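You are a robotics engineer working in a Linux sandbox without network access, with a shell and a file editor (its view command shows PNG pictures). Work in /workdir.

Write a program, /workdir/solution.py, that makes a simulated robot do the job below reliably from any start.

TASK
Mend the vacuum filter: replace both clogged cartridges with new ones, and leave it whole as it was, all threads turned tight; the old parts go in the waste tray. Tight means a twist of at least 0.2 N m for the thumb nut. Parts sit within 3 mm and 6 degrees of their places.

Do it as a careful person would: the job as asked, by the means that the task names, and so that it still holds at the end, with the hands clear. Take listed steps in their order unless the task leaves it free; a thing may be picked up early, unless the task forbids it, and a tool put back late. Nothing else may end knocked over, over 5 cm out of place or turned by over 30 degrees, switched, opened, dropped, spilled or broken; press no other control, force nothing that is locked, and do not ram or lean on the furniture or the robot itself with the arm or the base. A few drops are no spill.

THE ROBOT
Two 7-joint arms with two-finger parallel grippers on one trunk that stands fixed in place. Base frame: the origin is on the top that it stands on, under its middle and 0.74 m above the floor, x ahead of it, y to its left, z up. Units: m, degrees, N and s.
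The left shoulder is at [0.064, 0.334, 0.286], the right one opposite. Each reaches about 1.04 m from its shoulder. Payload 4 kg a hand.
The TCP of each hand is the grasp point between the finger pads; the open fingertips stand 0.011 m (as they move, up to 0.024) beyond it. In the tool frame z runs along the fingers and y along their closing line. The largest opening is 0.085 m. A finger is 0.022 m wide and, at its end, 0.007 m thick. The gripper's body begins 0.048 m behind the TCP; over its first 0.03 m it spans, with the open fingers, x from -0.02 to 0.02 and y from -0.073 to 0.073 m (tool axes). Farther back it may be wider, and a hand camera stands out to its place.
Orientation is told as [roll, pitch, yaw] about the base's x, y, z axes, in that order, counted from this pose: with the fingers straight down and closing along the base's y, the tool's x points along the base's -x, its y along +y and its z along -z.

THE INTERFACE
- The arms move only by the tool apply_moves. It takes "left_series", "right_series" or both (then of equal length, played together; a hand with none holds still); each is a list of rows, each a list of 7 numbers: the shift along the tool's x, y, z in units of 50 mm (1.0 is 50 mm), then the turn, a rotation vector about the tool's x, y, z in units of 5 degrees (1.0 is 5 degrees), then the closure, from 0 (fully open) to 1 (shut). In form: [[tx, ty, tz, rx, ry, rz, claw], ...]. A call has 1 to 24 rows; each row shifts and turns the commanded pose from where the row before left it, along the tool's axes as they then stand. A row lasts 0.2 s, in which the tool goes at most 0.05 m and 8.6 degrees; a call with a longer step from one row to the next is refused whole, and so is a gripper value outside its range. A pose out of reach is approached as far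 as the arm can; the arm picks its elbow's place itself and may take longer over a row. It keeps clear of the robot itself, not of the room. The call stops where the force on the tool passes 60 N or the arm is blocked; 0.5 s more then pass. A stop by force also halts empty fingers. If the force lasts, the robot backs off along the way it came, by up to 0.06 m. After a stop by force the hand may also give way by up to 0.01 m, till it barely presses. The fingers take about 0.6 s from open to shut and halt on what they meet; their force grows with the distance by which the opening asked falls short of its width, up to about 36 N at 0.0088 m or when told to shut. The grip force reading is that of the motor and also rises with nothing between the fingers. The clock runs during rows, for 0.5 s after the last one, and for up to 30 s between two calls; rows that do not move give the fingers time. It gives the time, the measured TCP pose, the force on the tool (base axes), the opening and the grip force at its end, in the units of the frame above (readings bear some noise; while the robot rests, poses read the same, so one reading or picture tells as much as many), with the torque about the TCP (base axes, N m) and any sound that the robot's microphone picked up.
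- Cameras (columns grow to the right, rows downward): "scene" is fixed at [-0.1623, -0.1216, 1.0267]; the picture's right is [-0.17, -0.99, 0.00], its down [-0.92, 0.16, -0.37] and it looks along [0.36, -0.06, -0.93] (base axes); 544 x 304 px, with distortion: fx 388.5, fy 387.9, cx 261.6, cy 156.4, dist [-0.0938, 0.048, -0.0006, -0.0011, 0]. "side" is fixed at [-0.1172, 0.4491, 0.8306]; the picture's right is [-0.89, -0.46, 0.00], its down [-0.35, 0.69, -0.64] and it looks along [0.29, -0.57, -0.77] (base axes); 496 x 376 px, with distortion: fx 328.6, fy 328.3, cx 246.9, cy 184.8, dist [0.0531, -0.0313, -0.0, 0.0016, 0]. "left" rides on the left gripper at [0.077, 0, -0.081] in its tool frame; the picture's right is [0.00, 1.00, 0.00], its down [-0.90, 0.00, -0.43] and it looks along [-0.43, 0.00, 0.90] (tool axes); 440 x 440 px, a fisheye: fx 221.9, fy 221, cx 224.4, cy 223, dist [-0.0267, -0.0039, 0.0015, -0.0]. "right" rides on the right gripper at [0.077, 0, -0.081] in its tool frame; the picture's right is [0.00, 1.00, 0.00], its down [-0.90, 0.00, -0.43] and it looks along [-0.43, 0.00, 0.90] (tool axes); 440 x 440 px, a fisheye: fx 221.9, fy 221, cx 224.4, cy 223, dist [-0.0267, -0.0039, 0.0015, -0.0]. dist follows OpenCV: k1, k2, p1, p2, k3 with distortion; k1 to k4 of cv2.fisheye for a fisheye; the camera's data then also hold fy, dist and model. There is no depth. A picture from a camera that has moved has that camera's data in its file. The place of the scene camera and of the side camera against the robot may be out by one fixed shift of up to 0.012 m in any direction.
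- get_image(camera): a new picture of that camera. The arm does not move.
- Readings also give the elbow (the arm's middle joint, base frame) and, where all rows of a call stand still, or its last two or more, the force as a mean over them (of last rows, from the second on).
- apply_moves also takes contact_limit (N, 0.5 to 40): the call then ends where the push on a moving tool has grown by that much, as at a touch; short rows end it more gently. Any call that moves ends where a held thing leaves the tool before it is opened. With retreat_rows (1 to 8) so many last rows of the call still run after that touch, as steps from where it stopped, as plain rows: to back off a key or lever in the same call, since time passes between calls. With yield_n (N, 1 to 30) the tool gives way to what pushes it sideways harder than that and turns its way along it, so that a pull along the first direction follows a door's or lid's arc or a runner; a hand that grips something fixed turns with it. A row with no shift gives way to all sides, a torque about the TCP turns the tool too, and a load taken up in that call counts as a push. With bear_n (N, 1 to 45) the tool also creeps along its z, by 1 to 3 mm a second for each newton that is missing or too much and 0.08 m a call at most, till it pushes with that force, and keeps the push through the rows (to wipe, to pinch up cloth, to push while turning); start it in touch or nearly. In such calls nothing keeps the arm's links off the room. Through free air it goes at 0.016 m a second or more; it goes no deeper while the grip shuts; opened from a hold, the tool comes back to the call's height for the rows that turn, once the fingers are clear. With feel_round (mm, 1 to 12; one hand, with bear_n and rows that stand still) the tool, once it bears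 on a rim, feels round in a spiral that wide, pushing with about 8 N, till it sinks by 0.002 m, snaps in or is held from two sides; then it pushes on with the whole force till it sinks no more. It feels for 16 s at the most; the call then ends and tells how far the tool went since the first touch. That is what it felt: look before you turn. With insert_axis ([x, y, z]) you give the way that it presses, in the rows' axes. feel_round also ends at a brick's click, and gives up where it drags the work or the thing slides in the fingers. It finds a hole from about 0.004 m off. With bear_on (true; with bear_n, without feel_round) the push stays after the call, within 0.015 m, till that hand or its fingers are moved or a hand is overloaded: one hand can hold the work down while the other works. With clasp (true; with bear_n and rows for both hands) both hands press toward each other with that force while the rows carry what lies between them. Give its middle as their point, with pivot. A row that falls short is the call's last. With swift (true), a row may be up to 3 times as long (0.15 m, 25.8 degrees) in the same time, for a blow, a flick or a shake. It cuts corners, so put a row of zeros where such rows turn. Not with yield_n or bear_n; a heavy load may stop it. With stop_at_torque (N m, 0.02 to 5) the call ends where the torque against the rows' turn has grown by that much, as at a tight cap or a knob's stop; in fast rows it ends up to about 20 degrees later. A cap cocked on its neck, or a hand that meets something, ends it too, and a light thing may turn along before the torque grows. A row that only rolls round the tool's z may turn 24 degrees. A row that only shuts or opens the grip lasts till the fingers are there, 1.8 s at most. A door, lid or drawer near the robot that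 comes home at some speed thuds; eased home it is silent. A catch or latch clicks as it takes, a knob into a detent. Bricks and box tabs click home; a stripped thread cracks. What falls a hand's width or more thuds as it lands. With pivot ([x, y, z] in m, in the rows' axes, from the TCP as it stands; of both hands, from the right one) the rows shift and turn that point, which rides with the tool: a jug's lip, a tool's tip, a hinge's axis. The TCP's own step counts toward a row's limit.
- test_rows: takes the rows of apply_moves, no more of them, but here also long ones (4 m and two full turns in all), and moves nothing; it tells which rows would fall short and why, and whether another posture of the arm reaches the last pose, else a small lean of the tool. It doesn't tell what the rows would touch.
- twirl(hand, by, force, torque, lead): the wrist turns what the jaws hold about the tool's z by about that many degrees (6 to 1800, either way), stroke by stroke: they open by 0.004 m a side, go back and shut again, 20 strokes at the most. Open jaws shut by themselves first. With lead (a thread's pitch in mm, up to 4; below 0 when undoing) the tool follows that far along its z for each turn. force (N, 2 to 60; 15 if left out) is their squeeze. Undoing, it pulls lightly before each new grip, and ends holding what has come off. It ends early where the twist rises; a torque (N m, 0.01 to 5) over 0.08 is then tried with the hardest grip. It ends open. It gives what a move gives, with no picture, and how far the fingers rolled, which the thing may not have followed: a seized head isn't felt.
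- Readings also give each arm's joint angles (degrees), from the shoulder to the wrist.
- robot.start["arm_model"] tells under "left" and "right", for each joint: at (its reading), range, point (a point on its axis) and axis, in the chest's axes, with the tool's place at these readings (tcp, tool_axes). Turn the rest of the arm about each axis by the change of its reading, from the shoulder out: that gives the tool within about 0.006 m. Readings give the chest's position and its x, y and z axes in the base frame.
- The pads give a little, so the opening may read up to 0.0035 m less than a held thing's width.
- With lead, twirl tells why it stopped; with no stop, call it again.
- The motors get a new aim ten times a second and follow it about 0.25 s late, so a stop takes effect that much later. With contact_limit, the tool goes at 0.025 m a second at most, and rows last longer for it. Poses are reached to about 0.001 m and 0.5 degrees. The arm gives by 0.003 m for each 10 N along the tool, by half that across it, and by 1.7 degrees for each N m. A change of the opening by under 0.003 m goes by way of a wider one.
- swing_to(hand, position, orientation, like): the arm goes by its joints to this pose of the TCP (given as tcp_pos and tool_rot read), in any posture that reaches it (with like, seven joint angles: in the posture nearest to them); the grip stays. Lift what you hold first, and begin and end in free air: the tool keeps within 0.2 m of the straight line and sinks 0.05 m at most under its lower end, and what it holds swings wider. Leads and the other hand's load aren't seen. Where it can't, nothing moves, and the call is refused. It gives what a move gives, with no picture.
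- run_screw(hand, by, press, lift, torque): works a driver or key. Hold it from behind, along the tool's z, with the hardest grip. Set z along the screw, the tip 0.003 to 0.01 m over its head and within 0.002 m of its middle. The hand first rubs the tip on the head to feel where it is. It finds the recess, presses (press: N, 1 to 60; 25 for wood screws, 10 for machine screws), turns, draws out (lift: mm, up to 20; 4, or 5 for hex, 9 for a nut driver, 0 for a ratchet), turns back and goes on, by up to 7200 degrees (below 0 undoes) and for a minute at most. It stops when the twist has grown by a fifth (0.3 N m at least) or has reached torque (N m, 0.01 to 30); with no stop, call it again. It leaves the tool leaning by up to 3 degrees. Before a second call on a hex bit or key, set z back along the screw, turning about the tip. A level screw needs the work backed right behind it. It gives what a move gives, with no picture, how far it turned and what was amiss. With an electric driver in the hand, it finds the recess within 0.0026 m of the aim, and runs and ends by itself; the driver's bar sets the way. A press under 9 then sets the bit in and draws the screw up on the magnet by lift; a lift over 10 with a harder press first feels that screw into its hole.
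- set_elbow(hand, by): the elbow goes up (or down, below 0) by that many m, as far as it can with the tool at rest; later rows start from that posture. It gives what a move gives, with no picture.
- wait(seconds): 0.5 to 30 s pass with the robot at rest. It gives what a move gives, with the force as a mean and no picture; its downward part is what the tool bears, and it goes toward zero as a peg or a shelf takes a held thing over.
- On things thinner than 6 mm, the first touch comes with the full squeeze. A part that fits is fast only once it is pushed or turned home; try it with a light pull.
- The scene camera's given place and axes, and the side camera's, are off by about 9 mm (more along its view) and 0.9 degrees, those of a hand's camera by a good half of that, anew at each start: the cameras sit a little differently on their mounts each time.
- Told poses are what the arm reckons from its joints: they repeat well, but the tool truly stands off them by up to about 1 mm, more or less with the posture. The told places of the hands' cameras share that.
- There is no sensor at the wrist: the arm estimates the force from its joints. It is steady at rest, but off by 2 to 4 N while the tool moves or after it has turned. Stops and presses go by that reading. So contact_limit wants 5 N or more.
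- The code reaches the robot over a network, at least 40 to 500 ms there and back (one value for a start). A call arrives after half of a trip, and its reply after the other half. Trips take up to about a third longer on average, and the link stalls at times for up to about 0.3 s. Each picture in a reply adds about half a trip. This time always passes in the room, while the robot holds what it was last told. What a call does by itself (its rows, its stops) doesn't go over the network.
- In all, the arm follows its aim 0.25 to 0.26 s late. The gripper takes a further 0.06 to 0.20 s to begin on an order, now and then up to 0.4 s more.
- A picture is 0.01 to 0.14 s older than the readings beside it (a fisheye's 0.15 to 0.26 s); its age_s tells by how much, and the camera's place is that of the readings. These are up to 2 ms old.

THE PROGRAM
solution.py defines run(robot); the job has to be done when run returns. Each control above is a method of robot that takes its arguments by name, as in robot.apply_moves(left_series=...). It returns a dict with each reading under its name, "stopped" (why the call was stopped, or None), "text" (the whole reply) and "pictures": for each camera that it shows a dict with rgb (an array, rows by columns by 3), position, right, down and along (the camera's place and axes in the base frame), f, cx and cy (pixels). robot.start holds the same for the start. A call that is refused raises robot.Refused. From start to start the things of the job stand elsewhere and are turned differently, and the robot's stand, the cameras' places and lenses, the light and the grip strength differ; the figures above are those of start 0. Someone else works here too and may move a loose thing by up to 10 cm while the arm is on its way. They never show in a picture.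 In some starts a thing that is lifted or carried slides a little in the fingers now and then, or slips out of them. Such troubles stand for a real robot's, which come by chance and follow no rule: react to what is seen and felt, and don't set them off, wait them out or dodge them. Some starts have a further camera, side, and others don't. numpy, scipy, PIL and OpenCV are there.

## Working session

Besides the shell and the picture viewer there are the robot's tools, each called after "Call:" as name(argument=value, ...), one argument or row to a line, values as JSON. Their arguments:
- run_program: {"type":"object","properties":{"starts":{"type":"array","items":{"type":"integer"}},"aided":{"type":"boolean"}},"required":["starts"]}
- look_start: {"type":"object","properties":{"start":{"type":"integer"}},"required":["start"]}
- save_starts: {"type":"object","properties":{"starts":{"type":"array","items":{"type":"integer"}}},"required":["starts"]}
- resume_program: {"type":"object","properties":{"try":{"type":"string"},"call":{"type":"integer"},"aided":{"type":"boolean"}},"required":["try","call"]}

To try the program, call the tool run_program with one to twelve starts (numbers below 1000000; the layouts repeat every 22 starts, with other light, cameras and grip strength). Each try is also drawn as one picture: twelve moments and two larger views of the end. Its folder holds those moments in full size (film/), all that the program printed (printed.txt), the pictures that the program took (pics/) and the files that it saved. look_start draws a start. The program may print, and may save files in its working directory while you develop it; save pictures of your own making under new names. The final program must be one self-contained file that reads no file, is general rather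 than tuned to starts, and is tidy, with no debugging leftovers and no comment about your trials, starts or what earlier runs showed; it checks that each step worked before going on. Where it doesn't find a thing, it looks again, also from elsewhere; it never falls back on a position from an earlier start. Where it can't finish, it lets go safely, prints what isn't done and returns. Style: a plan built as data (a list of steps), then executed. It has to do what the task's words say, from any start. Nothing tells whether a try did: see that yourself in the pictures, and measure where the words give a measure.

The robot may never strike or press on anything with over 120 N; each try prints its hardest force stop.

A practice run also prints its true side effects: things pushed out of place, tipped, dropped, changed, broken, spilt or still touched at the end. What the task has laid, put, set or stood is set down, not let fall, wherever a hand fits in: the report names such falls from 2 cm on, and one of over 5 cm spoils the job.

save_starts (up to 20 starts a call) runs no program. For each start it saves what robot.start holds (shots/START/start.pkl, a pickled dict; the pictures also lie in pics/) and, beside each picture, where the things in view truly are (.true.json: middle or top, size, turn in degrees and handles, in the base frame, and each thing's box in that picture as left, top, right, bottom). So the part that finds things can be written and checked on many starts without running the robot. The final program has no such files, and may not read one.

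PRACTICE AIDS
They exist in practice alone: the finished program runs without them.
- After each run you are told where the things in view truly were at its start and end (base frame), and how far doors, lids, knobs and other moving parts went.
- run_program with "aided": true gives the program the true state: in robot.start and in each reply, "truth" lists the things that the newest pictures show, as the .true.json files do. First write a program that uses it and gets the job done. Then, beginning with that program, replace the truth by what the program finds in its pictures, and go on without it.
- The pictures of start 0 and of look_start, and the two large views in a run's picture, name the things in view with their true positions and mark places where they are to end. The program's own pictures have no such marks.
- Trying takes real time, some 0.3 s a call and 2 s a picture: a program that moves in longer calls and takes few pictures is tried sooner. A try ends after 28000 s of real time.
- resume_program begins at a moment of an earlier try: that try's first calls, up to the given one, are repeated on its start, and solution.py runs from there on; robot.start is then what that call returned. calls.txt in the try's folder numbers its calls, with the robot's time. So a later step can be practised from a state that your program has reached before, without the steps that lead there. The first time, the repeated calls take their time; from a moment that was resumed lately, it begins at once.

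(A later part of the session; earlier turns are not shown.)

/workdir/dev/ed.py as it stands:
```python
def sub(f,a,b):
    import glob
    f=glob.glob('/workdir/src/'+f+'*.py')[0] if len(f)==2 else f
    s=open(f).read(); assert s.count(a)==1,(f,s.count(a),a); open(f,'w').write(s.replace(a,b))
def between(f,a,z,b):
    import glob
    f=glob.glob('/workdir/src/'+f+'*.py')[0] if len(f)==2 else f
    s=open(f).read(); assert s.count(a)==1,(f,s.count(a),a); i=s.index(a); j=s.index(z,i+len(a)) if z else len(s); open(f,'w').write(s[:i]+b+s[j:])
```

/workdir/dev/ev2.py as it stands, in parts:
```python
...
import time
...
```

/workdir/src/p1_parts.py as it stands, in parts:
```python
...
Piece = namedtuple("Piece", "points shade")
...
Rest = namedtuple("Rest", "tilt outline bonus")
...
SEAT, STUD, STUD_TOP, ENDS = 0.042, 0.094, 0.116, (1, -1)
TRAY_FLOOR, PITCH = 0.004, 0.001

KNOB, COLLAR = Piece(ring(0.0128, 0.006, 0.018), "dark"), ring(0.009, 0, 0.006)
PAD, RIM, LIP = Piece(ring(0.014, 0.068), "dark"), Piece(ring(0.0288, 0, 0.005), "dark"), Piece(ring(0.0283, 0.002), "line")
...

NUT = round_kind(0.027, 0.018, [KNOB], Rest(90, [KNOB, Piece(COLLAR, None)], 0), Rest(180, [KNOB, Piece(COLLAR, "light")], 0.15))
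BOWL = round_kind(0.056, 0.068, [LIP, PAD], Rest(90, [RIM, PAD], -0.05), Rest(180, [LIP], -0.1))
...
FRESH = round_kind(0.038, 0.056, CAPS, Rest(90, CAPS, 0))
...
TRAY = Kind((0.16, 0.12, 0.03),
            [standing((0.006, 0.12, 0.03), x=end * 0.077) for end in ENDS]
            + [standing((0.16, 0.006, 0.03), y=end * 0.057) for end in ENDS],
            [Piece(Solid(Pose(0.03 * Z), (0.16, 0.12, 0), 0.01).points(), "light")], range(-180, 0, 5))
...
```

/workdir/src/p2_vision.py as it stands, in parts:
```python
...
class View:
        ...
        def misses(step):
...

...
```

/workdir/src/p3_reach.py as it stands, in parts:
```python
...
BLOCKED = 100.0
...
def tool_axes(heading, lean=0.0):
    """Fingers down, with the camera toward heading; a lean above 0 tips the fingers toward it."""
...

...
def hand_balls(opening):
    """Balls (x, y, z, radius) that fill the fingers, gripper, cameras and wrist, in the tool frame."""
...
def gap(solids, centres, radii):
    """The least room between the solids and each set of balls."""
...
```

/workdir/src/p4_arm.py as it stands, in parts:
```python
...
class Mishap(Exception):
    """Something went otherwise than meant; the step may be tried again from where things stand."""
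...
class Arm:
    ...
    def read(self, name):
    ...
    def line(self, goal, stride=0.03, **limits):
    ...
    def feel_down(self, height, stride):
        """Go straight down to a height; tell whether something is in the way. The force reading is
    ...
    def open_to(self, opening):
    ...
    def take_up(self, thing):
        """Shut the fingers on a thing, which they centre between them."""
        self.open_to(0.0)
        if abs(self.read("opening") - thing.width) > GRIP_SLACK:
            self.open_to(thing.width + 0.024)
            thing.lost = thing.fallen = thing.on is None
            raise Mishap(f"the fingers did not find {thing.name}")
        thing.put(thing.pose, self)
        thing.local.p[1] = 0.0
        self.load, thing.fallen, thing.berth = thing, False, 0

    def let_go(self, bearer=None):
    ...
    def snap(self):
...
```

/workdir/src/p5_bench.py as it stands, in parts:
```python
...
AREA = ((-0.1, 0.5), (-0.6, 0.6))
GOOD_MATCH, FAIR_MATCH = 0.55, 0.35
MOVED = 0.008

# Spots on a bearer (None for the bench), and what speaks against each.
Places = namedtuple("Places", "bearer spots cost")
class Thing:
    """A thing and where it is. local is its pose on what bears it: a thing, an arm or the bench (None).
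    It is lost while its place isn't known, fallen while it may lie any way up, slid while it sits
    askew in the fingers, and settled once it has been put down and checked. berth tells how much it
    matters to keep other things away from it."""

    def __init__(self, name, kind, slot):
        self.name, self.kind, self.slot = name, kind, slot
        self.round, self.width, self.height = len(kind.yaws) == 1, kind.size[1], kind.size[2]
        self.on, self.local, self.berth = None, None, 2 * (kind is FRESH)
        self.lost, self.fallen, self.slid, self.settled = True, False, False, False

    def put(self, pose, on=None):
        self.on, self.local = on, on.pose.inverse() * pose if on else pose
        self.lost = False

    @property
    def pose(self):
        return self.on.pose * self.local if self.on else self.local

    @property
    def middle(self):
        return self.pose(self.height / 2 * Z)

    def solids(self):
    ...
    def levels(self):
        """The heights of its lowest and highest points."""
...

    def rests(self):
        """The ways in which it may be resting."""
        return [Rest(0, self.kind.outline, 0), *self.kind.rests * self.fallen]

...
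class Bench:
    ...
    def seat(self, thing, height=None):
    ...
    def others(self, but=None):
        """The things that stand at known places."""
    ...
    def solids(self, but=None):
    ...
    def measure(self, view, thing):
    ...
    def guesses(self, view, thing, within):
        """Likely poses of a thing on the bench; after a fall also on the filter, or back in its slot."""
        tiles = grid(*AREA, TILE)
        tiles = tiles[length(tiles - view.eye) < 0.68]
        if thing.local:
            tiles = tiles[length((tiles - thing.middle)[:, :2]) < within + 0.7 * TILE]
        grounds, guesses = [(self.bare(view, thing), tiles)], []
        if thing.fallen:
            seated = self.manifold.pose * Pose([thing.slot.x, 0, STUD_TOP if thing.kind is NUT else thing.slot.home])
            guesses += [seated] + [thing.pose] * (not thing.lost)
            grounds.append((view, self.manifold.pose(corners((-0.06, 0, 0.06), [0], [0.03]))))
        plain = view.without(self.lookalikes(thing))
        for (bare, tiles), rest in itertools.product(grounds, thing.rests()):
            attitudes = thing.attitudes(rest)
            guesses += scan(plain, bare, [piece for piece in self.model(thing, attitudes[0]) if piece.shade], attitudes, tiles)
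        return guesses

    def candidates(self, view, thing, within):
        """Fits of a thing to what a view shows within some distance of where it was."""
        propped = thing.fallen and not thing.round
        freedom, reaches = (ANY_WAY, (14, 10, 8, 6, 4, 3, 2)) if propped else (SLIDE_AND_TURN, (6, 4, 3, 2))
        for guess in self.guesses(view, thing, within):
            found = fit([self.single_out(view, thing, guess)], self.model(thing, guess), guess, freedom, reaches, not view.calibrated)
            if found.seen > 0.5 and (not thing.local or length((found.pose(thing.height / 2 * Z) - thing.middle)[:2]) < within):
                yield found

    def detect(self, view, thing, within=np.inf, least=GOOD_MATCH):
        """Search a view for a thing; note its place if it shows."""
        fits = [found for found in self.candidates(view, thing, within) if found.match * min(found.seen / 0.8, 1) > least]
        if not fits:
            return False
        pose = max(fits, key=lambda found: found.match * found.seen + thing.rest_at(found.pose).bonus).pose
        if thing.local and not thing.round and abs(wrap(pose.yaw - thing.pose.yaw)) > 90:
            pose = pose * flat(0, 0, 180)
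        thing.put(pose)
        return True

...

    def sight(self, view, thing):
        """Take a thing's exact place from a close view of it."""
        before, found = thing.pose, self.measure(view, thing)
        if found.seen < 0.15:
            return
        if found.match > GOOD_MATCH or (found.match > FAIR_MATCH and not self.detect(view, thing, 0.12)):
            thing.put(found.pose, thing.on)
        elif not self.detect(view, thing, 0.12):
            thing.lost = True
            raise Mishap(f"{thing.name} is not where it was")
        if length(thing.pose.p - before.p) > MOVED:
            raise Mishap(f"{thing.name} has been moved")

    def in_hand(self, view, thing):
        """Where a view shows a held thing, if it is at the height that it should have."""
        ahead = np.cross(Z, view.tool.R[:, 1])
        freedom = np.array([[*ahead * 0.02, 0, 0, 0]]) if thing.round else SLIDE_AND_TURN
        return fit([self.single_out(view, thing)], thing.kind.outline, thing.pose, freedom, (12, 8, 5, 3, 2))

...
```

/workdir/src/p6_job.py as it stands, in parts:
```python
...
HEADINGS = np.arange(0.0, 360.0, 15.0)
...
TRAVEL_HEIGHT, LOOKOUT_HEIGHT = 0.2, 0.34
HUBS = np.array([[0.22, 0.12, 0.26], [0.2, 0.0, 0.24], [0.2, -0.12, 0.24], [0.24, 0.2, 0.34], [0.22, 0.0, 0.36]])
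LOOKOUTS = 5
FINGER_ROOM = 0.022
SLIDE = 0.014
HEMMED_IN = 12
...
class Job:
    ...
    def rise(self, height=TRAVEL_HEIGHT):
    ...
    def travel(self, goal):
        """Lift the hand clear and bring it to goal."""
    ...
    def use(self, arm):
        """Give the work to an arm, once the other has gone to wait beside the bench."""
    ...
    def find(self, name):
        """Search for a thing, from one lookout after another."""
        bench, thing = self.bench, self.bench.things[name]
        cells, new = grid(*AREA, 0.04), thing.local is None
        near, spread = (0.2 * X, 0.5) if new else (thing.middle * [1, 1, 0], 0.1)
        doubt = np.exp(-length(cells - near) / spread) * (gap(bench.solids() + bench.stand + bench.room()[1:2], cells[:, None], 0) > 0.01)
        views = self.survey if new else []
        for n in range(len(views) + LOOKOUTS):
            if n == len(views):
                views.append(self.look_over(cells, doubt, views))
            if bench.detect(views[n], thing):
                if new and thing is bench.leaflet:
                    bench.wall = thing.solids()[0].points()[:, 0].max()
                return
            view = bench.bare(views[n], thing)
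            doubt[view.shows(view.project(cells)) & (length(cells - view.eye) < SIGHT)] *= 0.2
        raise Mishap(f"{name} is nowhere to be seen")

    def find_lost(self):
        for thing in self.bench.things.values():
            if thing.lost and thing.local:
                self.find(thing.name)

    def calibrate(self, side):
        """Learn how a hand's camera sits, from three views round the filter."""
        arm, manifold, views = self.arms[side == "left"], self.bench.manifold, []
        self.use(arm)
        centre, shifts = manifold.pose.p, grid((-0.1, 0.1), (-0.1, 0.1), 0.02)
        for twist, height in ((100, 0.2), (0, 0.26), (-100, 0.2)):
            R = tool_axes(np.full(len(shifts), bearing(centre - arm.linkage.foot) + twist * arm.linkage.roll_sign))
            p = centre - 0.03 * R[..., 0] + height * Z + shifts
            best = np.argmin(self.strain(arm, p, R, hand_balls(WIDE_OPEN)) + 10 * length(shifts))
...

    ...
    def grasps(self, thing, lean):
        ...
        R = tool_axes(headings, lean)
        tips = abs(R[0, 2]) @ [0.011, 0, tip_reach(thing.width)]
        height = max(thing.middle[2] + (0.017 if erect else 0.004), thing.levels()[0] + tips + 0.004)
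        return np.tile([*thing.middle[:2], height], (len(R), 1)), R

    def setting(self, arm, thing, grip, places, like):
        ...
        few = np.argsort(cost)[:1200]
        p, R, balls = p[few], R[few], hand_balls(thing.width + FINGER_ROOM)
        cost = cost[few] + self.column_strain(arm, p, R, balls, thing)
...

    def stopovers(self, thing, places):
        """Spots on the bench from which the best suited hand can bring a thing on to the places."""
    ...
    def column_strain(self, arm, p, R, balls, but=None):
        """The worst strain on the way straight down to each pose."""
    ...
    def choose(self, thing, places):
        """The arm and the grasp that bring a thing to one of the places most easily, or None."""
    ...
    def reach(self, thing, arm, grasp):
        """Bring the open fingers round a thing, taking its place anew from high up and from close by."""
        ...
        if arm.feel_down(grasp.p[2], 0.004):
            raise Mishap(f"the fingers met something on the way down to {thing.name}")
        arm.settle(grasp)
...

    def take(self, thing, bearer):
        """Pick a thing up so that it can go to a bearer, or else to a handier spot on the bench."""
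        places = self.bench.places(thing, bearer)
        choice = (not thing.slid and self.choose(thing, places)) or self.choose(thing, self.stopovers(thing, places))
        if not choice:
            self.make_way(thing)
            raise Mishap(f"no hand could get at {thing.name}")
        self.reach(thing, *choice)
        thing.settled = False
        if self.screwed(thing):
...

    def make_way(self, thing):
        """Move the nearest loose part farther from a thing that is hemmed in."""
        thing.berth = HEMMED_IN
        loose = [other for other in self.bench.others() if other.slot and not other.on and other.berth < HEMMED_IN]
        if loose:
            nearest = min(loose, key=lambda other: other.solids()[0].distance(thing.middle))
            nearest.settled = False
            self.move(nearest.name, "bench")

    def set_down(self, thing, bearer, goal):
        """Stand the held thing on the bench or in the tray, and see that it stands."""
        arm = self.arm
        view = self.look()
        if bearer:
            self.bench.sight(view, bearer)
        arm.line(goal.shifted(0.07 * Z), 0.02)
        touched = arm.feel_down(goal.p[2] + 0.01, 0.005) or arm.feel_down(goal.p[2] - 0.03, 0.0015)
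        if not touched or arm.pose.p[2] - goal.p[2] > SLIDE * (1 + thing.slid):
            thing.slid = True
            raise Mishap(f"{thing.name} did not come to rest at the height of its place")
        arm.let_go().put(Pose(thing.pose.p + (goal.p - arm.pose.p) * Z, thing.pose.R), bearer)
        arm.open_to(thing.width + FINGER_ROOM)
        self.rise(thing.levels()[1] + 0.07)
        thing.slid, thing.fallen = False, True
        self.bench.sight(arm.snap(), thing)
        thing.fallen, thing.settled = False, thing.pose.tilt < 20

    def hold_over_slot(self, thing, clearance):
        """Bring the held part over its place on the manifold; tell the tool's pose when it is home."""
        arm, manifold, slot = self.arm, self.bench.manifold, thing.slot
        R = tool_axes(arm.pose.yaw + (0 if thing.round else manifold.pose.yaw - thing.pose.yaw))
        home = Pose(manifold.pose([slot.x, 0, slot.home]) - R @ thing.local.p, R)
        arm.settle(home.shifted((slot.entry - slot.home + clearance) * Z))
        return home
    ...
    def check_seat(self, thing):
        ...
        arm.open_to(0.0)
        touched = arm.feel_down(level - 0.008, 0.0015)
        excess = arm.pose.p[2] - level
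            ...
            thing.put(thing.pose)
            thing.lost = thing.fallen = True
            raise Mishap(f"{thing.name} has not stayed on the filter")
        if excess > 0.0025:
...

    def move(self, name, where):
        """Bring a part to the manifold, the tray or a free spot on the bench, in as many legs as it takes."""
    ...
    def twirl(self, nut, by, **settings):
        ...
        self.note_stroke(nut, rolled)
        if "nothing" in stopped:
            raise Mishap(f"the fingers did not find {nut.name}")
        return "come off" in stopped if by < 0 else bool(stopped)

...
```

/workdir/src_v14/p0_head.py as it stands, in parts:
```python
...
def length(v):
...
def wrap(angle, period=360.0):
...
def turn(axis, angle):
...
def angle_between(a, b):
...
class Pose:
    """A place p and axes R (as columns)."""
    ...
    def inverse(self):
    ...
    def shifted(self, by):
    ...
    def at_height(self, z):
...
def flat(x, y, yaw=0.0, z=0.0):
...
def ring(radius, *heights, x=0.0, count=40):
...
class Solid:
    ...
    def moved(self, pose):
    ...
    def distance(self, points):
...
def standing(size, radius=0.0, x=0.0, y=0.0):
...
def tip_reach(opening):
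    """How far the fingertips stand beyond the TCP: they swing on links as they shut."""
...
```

```bash
cd /workdir/dev && python3 - <<'E'
from ed import *
import re,glob
sub('p1','Rest(90, [KNOB, Piece(COLLAR, None)], 0), Rest(180, [KNOB, Piece(COLLAR, "light")], 0.15))','Rest(90, [KNOB, COLLAR], 0.1), Rest(180, [KNOB, COLLAR], 0.15))')
sub('p1','"dark"), ring(0.009, 0, 0.006)','"dark"), Piece(ring(0.009, 0, 0.006), "light")')
sub('p5','GOOD_MATCH, FAIR_MATCH = 0.55, 0.35\nMOVED = 0.008\n','GOOD_MATCH, FAIR_MATCH = 0.55, 0.3\nMOVED = 0.008\nFINGER_ROOM = 0.022\n')
between('p5','    It is lost while','    @property','''    It is lost while its place isn't known, fallen while it may lie any way up, slid while it may sit
    askew in the fingers, and settled once it has been put down and checked. gape is how wide the
    fingers open for it, berth how much it matters to keep other things away from it, and misses
    are the places where it was sought in vain."""

    def __init__(self, name, kind, slot):
        self.name, self.kind, self.slot = name, kind, slot
        self.round, self.width, self.height = len(kind.yaws) == 1, kind.size[1], kind.size[2]
        self.on, self.local = None, None
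        self.lost, self.fallen, self.slid, self.settled = True, False, False, False
        self.gape, self.berth, self.misses = self.width + FINGER_ROOM, 2 * (kind is FRESH), []

    def put(self, pose, on=None):
        self.on, self.local = on, on.pose.inverse() * pose if on else pose
        self.lost = False

    def lose(self, missed=True):
        """Note that it has left the place where it was thought to be."""
        self.put(self.pose)
        self.lost, self.fallen, self.settled = True, bool(self.slot), False
        if missed and self.fallen:
            self.misses.append(self.middle)

''')
sub('p5','''            seated = self.manifold.pose * Pose([thing.slot.x, 0, STUD_TOP if thing.kind is NUT else thing.slot.home])
            guesses += [seated] + [thing.pose] * (not thing.lost)
''','''            guesses += [thing.pose] * (not thing.lost)
''')
sub('p5','after a fall also on the filter, or back in its slot."""','after a fall also on the manifold."""')
sub('p5','''            if found.seen > 0.5 and (not thing.local or length((found.pose(thing.height / 2 * Z) - thing.middle)[:2]) < within):
                yield found
''','''            middle = found.pose(thing.height / 2 * Z)
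            near = not thing.local or length((middle - thing.middle)[:2]) < within
            if near and found.seen > 0.5 and all(length(middle - miss) > 0.012 for miss in thing.misses):
                yield found
''')
between('p5','    def sight(','    def in_hand(','''    def sight(self, view, thing):
        """Take a thing's exact place from a close view of it."""
        middle, axis, found = thing.middle, thing.pose.R[:, 2], self.measure(view, thing)
        if found.seen < 0.15:
            return
        doubtful = thing.fallen or found.match < GOOD_MATCH
        if not (doubtful and any(self.detect(view, thing, within) for within in (0.03, 0.12))):
            if found.match < FAIR_MATCH:
                thing.lose()
                raise Mishap(f"{thing.name} is not where it was")
            thing.put(found.pose, thing.on)
        if length(thing.middle - middle) > MOVED or angle_between(thing.pose.R[:, 2], axis) > 25:
            raise Mishap(f"{thing.name} has been moved")

''')
sub('p5','''        if thing.local and not thing.round and abs(wrap(pose.yaw - thing.pose.yaw)) > 90:
            pose = pose * flat(0, 0, 180)
        thing.put(pose)
''','''        if thing.local:
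            pose = max(thing.twins(pose), key=lambda twin: twin.R[:, 2 * thing.round] @ thing.pose.R[:, 2 * thing.round])
        in_tray = thing.slot and not self.tray.lost and standing(TRAY.size).moved(self.tray.pose).distance(pose(thing.height / 2 * Z)) < 0.005
        thing.put(*((pose.shifted(TRAY_FLOOR * Z), self.tray) if in_tray else (pose,)))
''')
sub('p5','''    def rests(self):''','''    def twins(self, pose):
        """A pose, and the one turned end for end if that is the same for this thing."""
        if self.kind in (NUT, BOWL):
            return [pose]
        return [pose, pose * (Pose(self.height * Z, turn(Y, 180)) if self.round else flat(0, 0, 180))]

    def rests(self):''')
# arm
sub('p4','''            thing.lost = thing.fallen = True
''','''            thing.lose(missed=False)
''')
sub('p4','''            self.open_to(thing.width + 0.024)
            thing.lost = thing.fallen = thing.on is None
''','''            self.open_to(thing.gape)
            thing.lose()
''')
sub('p4','self.load, thing.fallen, thing.berth = thing, False, 0','self.load, thing.berth, thing.misses = thing, 0, []')
f=glob.glob('/workdir/src/p6*')[0]; s=open(f).read(); open(f,'w').write(s.replace('.width + FINGER_ROOM','.gape').replace('FINGER_ROOM = 0.022\n',''))
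sub('p6','''        raise Mishap(f"{name} is nowhere to be seen")
''','''        thing.misses = []
        raise Mishap(f"{name} is nowhere to be seen")
''')
between('p6','    def find_lost(','    def calibrate(','''    def find_lost(self):
        """Find what has gone missing. A part that fell from right over its slot is first felt for there."""
        bench = self.bench
        for thing in bench.things.values():
            if not (thing.lost and thing.local):
                continue
            if thing.fallen and not thing.misses and length((bench.places(thing, bench.manifold).spots[0] - thing.middle)[:2]) < 0.01:
                bench.seat(thing, STUD_TOP if thing.kind is NUT else None)
            else:
                self.find(thing.name)

''')
sub('p6','''        tips = abs(R[0, 2]) @ [0.011, 0, tip_reach(thing.width)]
        height = max(thing.middle[2] + (0.017 if erect else 0.004), thing.levels()[0] + tips + 0.004)
        return np.tile([*thing.middle[:2], height], (len(R), 1)), R
''','''        corner = R @ [-0.011 * np.sign(lean), 0, tip_reach(thing.width)]
        ground = thing.middle[2] - (thing.height if erect else thing.width) / 2
        height = max(thing.middle[2] + (0.017 if erect else 0.004), ground - corner[0, 2] + 0.004)
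        return [*thing.middle[:2], height] - corner * [1, 1, 0] * (abs(lean) > 25), R
''')
sub('p6','''            raise Mishap(f"the fingers met something on the way down to {thing.name}")''','''            if thing.fallen:
                thing.lose()
            raise Mishap(f"the fingers met something on the way down to {thing.name}")''')
between('p6','    def take(self','        self.reach(thing, *choice)','''    def take(self, thing, bearer):
        """Pick a thing up so that it can go to a bearer, or else to a handier spot on the bench."""
        places = self.bench.places(thing, bearer)
        thing.slid |= thing.pose.tilt > 3
        choice = (not thing.slid and self.choose(thing, places)) or self.choose(thing, self.stopovers(thing, places))
        if not choice:
            self.make_way(thing)
            raise Mishap(f"no hand could get at {thing.name}")
''')
between('p6','    def make_way(','    def set_down(','''    def make_way(self, thing):
        """Make room at a thing that is hemmed in: open the fingers less for it, move a loose part that
        stands by it, or draw it out."""
        narrowed, thing.gape, thing.berth = thing.berth == HEMMED_IN, thing.width + FINGER_ROOM / 2, HEMMED_IN
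        if not narrowed:
            return
        near = [(other.solids()[0].distance(thing.middle), other.name) for other in self.bench.others()
                if other.slot and not other.on and other.berth < HEMMED_IN]
        if near and min(near)[0] < 0.1:
            self.bench.things[min(near)[1]].settled = False
            self.move(min(near)[1], "bench")
        elif not thing.on:
            self.draw_out(thing)

    def draw_out(self, thing):
        """Draw a thing toward the open bench, with the shut fingertips on top of it."""
        bench, shifts = self.bench, ring(0.04, 0, count=16)
        shift = shifts[np.argmax(gap(bench.solids(thing) + bench.stand, (thing.middle + shifts)[:, None], 0)
                                 - 0.5 * length(thing.middle + shifts - HUBS[1] * [1, 1, 0]))]
        top = thing.middle + (tip_reach(0.0) + (thing.width if abs(thing.pose.tilt - 90) < 45 else thing.height) / 2) * Z
        R = tool_axes(HEADINGS[:, None], np.array([0, -20, 20, -40, 40])).reshape(-1, 3, 3)
        cost = np.array([sum(self.column_strain(arm, np.tile(p, (len(R), 1)), R, hand_balls(0.0), thing) for p in (top, top + shift))
                         for arm in self.arms]) + 10 * R[:, 2, 2]
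        if cost.min() < BLOCKED - 10:
            arm, start = self.arms[cost.argmin() // len(R)], Pose(top, R[cost.argmin() % len(R)])
            self.use(arm)
            self.travel(start.at_height(TRAVEL_HEIGHT))
            arm.open_to(0.0)
            if arm.feel_down(top[2] - 0.01, 0.004):
                arm.line(arm.pose.shifted(shift - 0.001 * Z), 0.003)
            thing.lose(missed=False)

''')
sub('p6','''        thing.slid, thing.fallen = False, True
        self.bench.sight(arm.snap(), thing)
        thing.fallen, thing.settled = False, thing.pose.tilt < 20
''','''        thing.slid, thing.gape = False, thing.width + FINGER_ROOM
        self.bench.sight(arm.snap(), thing)
        thing.settled = thing.pose.tilt < 20
        thing.fallen = not thing.settled
''')
sub('p6','''        arm.let_go().put(Pose(thing.pose.p + (goal.p - arm.pose.p) * Z, thing.pose.R), bearer)
''','''        level = Rotation.align_vectors([Z], [thing.pose.R[:, 2]])[0].as_matrix() if thing.pose.tilt < 45 else np.eye(3)
        arm.let_go().put(Pose(thing.pose.p + (goal.p - arm.pose.p) * Z, level @ thing.pose.R), bearer)
''')
between('p6','        touched = arm.feel_down(level - 0.008','            raise Mishap(f"{thing.name} has not stayed','''        touched = arm.feel_down(level - 0.007, 0.0015)
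        excess = arm.pose.p[2] - level
        self.rise()
        if not touched or excess < -0.005:
            thing.lose()
''')
sub('p6','''        if "nothing" in stopped:
''','''        if "nothing" in stopped:
            nut.lose()
''')
E
grep -n "twins\|\.gape" ../src/p6* | wc -l; python3 ev2.py | head -9 | cut -c1-110; for r in 3 13; do grep -B1 -A0 "rows \[.*, -0.[2-6][0-9]*, .*1.0\]" ../runs/016_start$r/log.txt | grep contact | grep " 0.000[0-9]* \| 0.0 " | sed 's/.*-> \[\([^]]*\)\].*/\1/' | tr '\n' ';'; echo; done
```

```text
10
nut 1 180 3 d0.43 2s t90 e67 m0.81 s1.00 | t180 e3 m0.99 s0.54 | t0 e68 m0.63 s1.00 | t90 e357 m0.39 s1.00
nut 1 180 9 d0.41 2s t90 e51 m0.68 s1.00 | t90 e50 m0.51 s1.00 | t180 e305 m0.64 s0.70 | t90 e49 m0.48 s1.00
nut 2 90 6 d0.29 2s t90 e1 m0.86 s1.00 | t90 e32 m0.75 s1.00 | t90 e5 m0.59 s1.00 | t180 e27 m0.39 s1.00
nut 2 90 7 d0.28 2s t90 e1 m0.87 s1.00 | t90 e32 m0.65 s1.00 | t90 e4 m0.51 s1.00 | t90 e33 m0.50 s1.00
nut 2 90 8 d0.21 2s t90 e1 m0.82 s1.00 | t90 e396 m0.66 s1.00 | t90 e446 m0.60 s1.00 | t180 e442 m0.41 s1.00
nut 2 90 10 d0.30 2s t90 e81 m0.52 s1.00 | t90 e83 m0.43 s1.00 | t180 e198 m0.33 s1.00 | t90 e86 m0.37 s1.00
nut 2 90 11 d0.22 2s t90 e181 m0.32 s1.00 | t90 e155 m0.32 s0.71 | t90 e128 m0.21 s1.00 | t180 e142 m0.21 s0.6
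nut 2 90 12 d0.29 2s t90 e1 m0.71 s1.00 | t180 e6 m0.55 s1.00 | t90 e11 m0.59 s1.00 | t90 e12 m0.58 s1.00
nut 2 90 13 d0.33 2s t90 e1 m0.83 s1.00 | t180 e8 m0.57 s1.00 | t90 e4 m0.51 s1.00 | t0 e4 m0.56 s1.00
0.1436, -0.0582, 0.1149;0.1511, 0.0254, 0.115;0.1422, -0.0527, 0.1219;0.1501, 0.0307, 0.1219;0.1488, -0.0159, 0.1338;
0.1814, 0.0459, 0.1155;0.1599, 0.1275, 0.1148;0.1804, 0.0458, 0.1218;0.1591, 0.1274, 0.1218;0.1706, 0.0865, 0.1336;
```

```bash
cd /workdir && wc -l src/* && cat src/p0* src/p1*
```

```text
  135 src/p0_head.py
   65 src/p1_parts.py
  209 src/p2_vision.py
  180 src/p3_reach.py
  139 src/p4_arm.py
  231 src/p5_bench.py
  567 src/p6_job.py
   53 src/p7_plan.py
 1579 total
"""Mend the vacuum filter: renew both cartridges and leave the filter whole and tight.

The hand cameras find each thing by fitting its outline; a small model of the arms and the
bench picks the hand and its way; PLAN, near the end, lists the steps that run() executes.
Lengths are in m and angles in degrees, in the robot's base frame, unless a name says otherwise.
"""
import copy
import itertools
from collections import namedtuple

import cv2
import numpy as np
from scipy.spatial.transform import Rotation

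# ---------------------------------------------------------------- geometry

X, Y, Z = np.eye(3)
FINGERS_DOWN = np.diag([-1.0, 1.0, -1.0])


def unit(v):
    return v / (np.linalg.norm(v, axis=-1, keepdims=True) + 1e-12)


def length(v):
    return np.linalg.norm(v, axis=-1)


def wrap(angle, period=360.0):
    return (angle + period / 2) % period - period / 2


def turn(axis, angle):
    return Rotation.from_rotvec(np.asarray(axis, float) * angle, degrees=True).as_matrix()


def angle_between(a, b):
    return np.degrees(np.arccos(np.clip((unit(a) * unit(b)).sum(-1), -1, 1)))


def bearing(v):
    return np.degrees(np.arctan2(v[..., 1], v[..., 0]))


class Pose:
    """A place p and axes R (as columns)."""

    def __init__(self, p=(0, 0, 0), R=np.eye(3)):
        self.p, self.R = np.array(p, float), np.array(R, float)

    def __call__(self, points):
        return np.asarray(points, float) @ self.R.T + self.p

    def __mul__(self, other):
        return Pose(self(other.p), self.R @ other.R)

    def inverse(self):
        return Pose(-self.p @ self.R, self.R.T)

    def shifted(self, by):
        return Pose(self.p + by, self.R)

    def at_height(self, z):
        return Pose([self.p[0], self.p[1], z], self.R)

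    def nudged(self, step):
        """Shifted by step[:3] and turned about its own place by the rotation vector step[3:]."""
        return Pose(self.p + step[:3], turn(step[3:], 1) @ self.R)

    @property
    def yaw(self):
        return bearing(self.R[:, 0])

    @property
    def tilt(self):
        return angle_between(self.R[:, 2], Z)


def flat(x, y, yaw=0.0, z=0.0):
    return Pose([x, y, z], turn(Z, yaw))


def ring(radius, *heights, x=0.0, count=40):
    a = np.arange(count) * 2 * np.pi / count
    return np.vstack([np.c_[x + radius * np.cos(a), radius * np.sin(a), np.full(count, z)] for z in heights])


def corners(xs, ys, zs):
    return np.array(list(itertools.product(xs, ys, zs)), float)


def slab(long, wide, *heights):
    return corners((-long / 2, long / 2), (-wide / 2, wide / 2), heights)


def grid(xs, ys, step):
    """Points on the bench, between the limits xs and ys."""
    return corners(np.arange(xs[0], xs[1] + 1e-6, step), np.arange(ys[0], ys[1] + 1e-6, step), [0])


class Solid:
    """A box whose upright edges are rounded by radius; so also a cylinder."""

    def __init__(self, pose, size, radius=0.0):
        self.pose, self.size, self.radius = pose, size, radius
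        self.half = np.array(size) / 2 - [radius, radius, 0]

    def moved(self, pose):
        return Solid(pose * self.pose, self.size, self.radius)

    def points(self):
        inner = corners(*zip(-self.half, self.half))
        return self.pose((inner[:, None] + ring(self.radius, 0, count=12)).reshape(-1, 3))

    def distance(self, points):
        x, y, z = np.moveaxis(abs((points - self.pose.p) @ self.pose.R) - self.half, -1, 0)
        side = np.hypot(np.maximum(x, 0), np.maximum(y, 0)) + np.minimum(np.maximum(x, y), 0) - self.radius
        return np.hypot(np.maximum(side, 0), np.maximum(z, 0)) + np.minimum(np.maximum(side, z), 0)


def standing(size, radius=0.0, x=0.0, y=0.0):
    return Solid(Pose([x, y, size[2] / 2]), size, radius)


def rod(a, b, radius):
    a, b = np.array(a, float), np.array(b, float)
    axes = Rotation.align_vectors([b - a], [Z])[0].as_matrix()
    return Solid(Pose((a + b) / 2, axes), (2 * radius, 2 * radius, length(b - a)), radius)


def tip_reach(opening):
    """How far the fingertips stand beyond the TCP: they swing on links as they shut."""
    return 0.011 + 0.0532 * (np.sqrt(1 - ((opening / 2 - 0.0049) / 0.0572) ** 2) - 0.7536)


# ---------------------------------------------------------------- the things

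# A convex piece of a thing's outline: its corner points, and whether it shows as darker, lighter
# or redder than what lies round it, or as a thin dark line. A piece with no shade only hides.
Piece = namedtuple("Piece", "points shade")

# A kind of thing, about the middle of its foot: its size, the solids to keep clear of, its outline,
# the yaws at which to look for it (only one if it is round), and how it may lie after a fall.
Kind = namedtuple("Kind", "size body outline yaws rests", defaults=[()])

# A way to rest: the tilt, the outline that then shows, and what a match of it counts extra.
Rest = namedtuple("Rest", "tilt outline bonus")

# A part's place on the manifold: how far along it, the height of the part's foot when it is home,
# and the height from which it has to be lowered straight.
Slot = namedtuple("Slot", "x home entry")


def round_kind(width, height, outline, *rests):
    return Kind((width, width, height), [standing((width, width, height), width / 2)], outline, [0], rests)


SEAT, STUD, STUD_TOP, ENDS = 0.042, 0.094, 0.116, (1, -1)
TRAY_FLOOR, PITCH = 0.004, 0.001

KNOB, COLLAR = Piece(ring(0.0128, 0.006, 0.018), "dark"), Piece(ring(0.009, 0, 0.006), "light")
PAD, RIM, LIP = Piece(ring(0.014, 0.068), "dark"), Piece(ring(0.0288, 0, 0.005), "dark"), Piece(ring(0.0283, 0.002), "line")
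SOOT = [Piece(ring(0.019, 0, 0.056), "dark")]
CAPS = [Piece(ring(0.019, 0, 0.003), "dark"), Piece(ring(0.013, 0.003, 0.053), None), Piece(ring(0.019, 0.053, 0.056), "dark")]

NUT = round_kind(0.027, 0.018, [KNOB], Rest(90, [KNOB, COLLAR], 0.1), Rest(180, [KNOB, COLLAR], 0.15))
BOWL = round_kind(0.056, 0.068, [LIP, PAD], Rest(90, [RIM, PAD], -0.05), Rest(180, [LIP], -0.1))
CLOGGED = round_kind(0.038, 0.056, SOOT, Rest(90, SOOT, 0))
FRESH = round_kind(0.038, 0.056, CAPS, Rest(90, CAPS, 0))
YOKE = Kind((0.216, 0.028, 0.012), [standing((0.216, 0.028, 0.012))],
            [Piece(slab(0.216, 0.028, 0, 0.012), "red")], range(-180, 0, 5))
MANIFOLD = Kind((0.264, 0.09, STUD_TOP),
                [standing((0.22, 0.09, 0.03)), standing((0.264, 0.016, 0.024))]
                + [standing((0.006, 0.006, STUD_TOP), 0.003, end * STUD) for end in ENDS]
                + [standing((0.016, 0.016, 0.05), 0.008, end * SEAT) for end in ENDS],
                [Piece(slab(0.22, 0.09, 0.03), "light")]
                + [Piece(ring(0.024, 0.03, 0.035, x=end * SEAT), "dark") for end in ENDS]
                + [Piece(ring(0.003, 0.03, STUD_TOP, x=end * STUD, count=8), None) for end in ENDS], range(-180, 0, 5))
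TRAY = Kind((0.16, 0.12, 0.03),
            [standing((0.006, 0.12, 0.03), x=end * 0.077) for end in ENDS]
            + [standing((0.16, 0.006, 0.03), y=end * 0.057) for end in ENDS],
            [Piece(Solid(Pose(0.03 * Z), (0.16, 0.12, 0), 0.01).points(), "light")], range(-180, 0, 5))
LEAFLET = Kind((0.42, 0.193, 0.265),
               [standing((0.42, 0.193, 0.006)), Solid(Pose([0, -0.021, 0.135], turn(X, -30)), (0.42, 0.01, 0.3))],
               [Piece(np.array([[x, *edge] for x in (-0.21, 0.21) for edge in ((-0.0965, 0.005), (0.054, 0.265))]), "light")],
               range(-135, -44, 3))

NUT_SLOTS = [Slot(end * STUD, 0.11, STUD_TOP) for end in ENDS]
BOWL_SLOTS = [Slot(end * SEAT, 0.03, 0.091) for end in ENDS]
CARTRIDGE_SLOTS = [Slot(end * SEAT, 0.035, 0.053) for end in ENDS]
INVENTORY = {
    "manifold": (MANIFOLD, None), "leaflet": (LEAFLET, None), "tray": (TRAY, None),
    "yoke": (YOKE, Slot(0.0, 0.098, STUD_TOP)),
    **{f"{name} {n}": (kind, slot)
       for name, kind, slots in [("nut", NUT, NUT_SLOTS), ("bowl", BOWL, BOWL_SLOTS),
                                 ("old cartridge", CLOGGED, CARTRIDGE_SLOTS), ("new cartridge", FRESH, CARTRIDGE_SLOTS)]
       for n, slot in enumerate(slots, 1)},
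}
```

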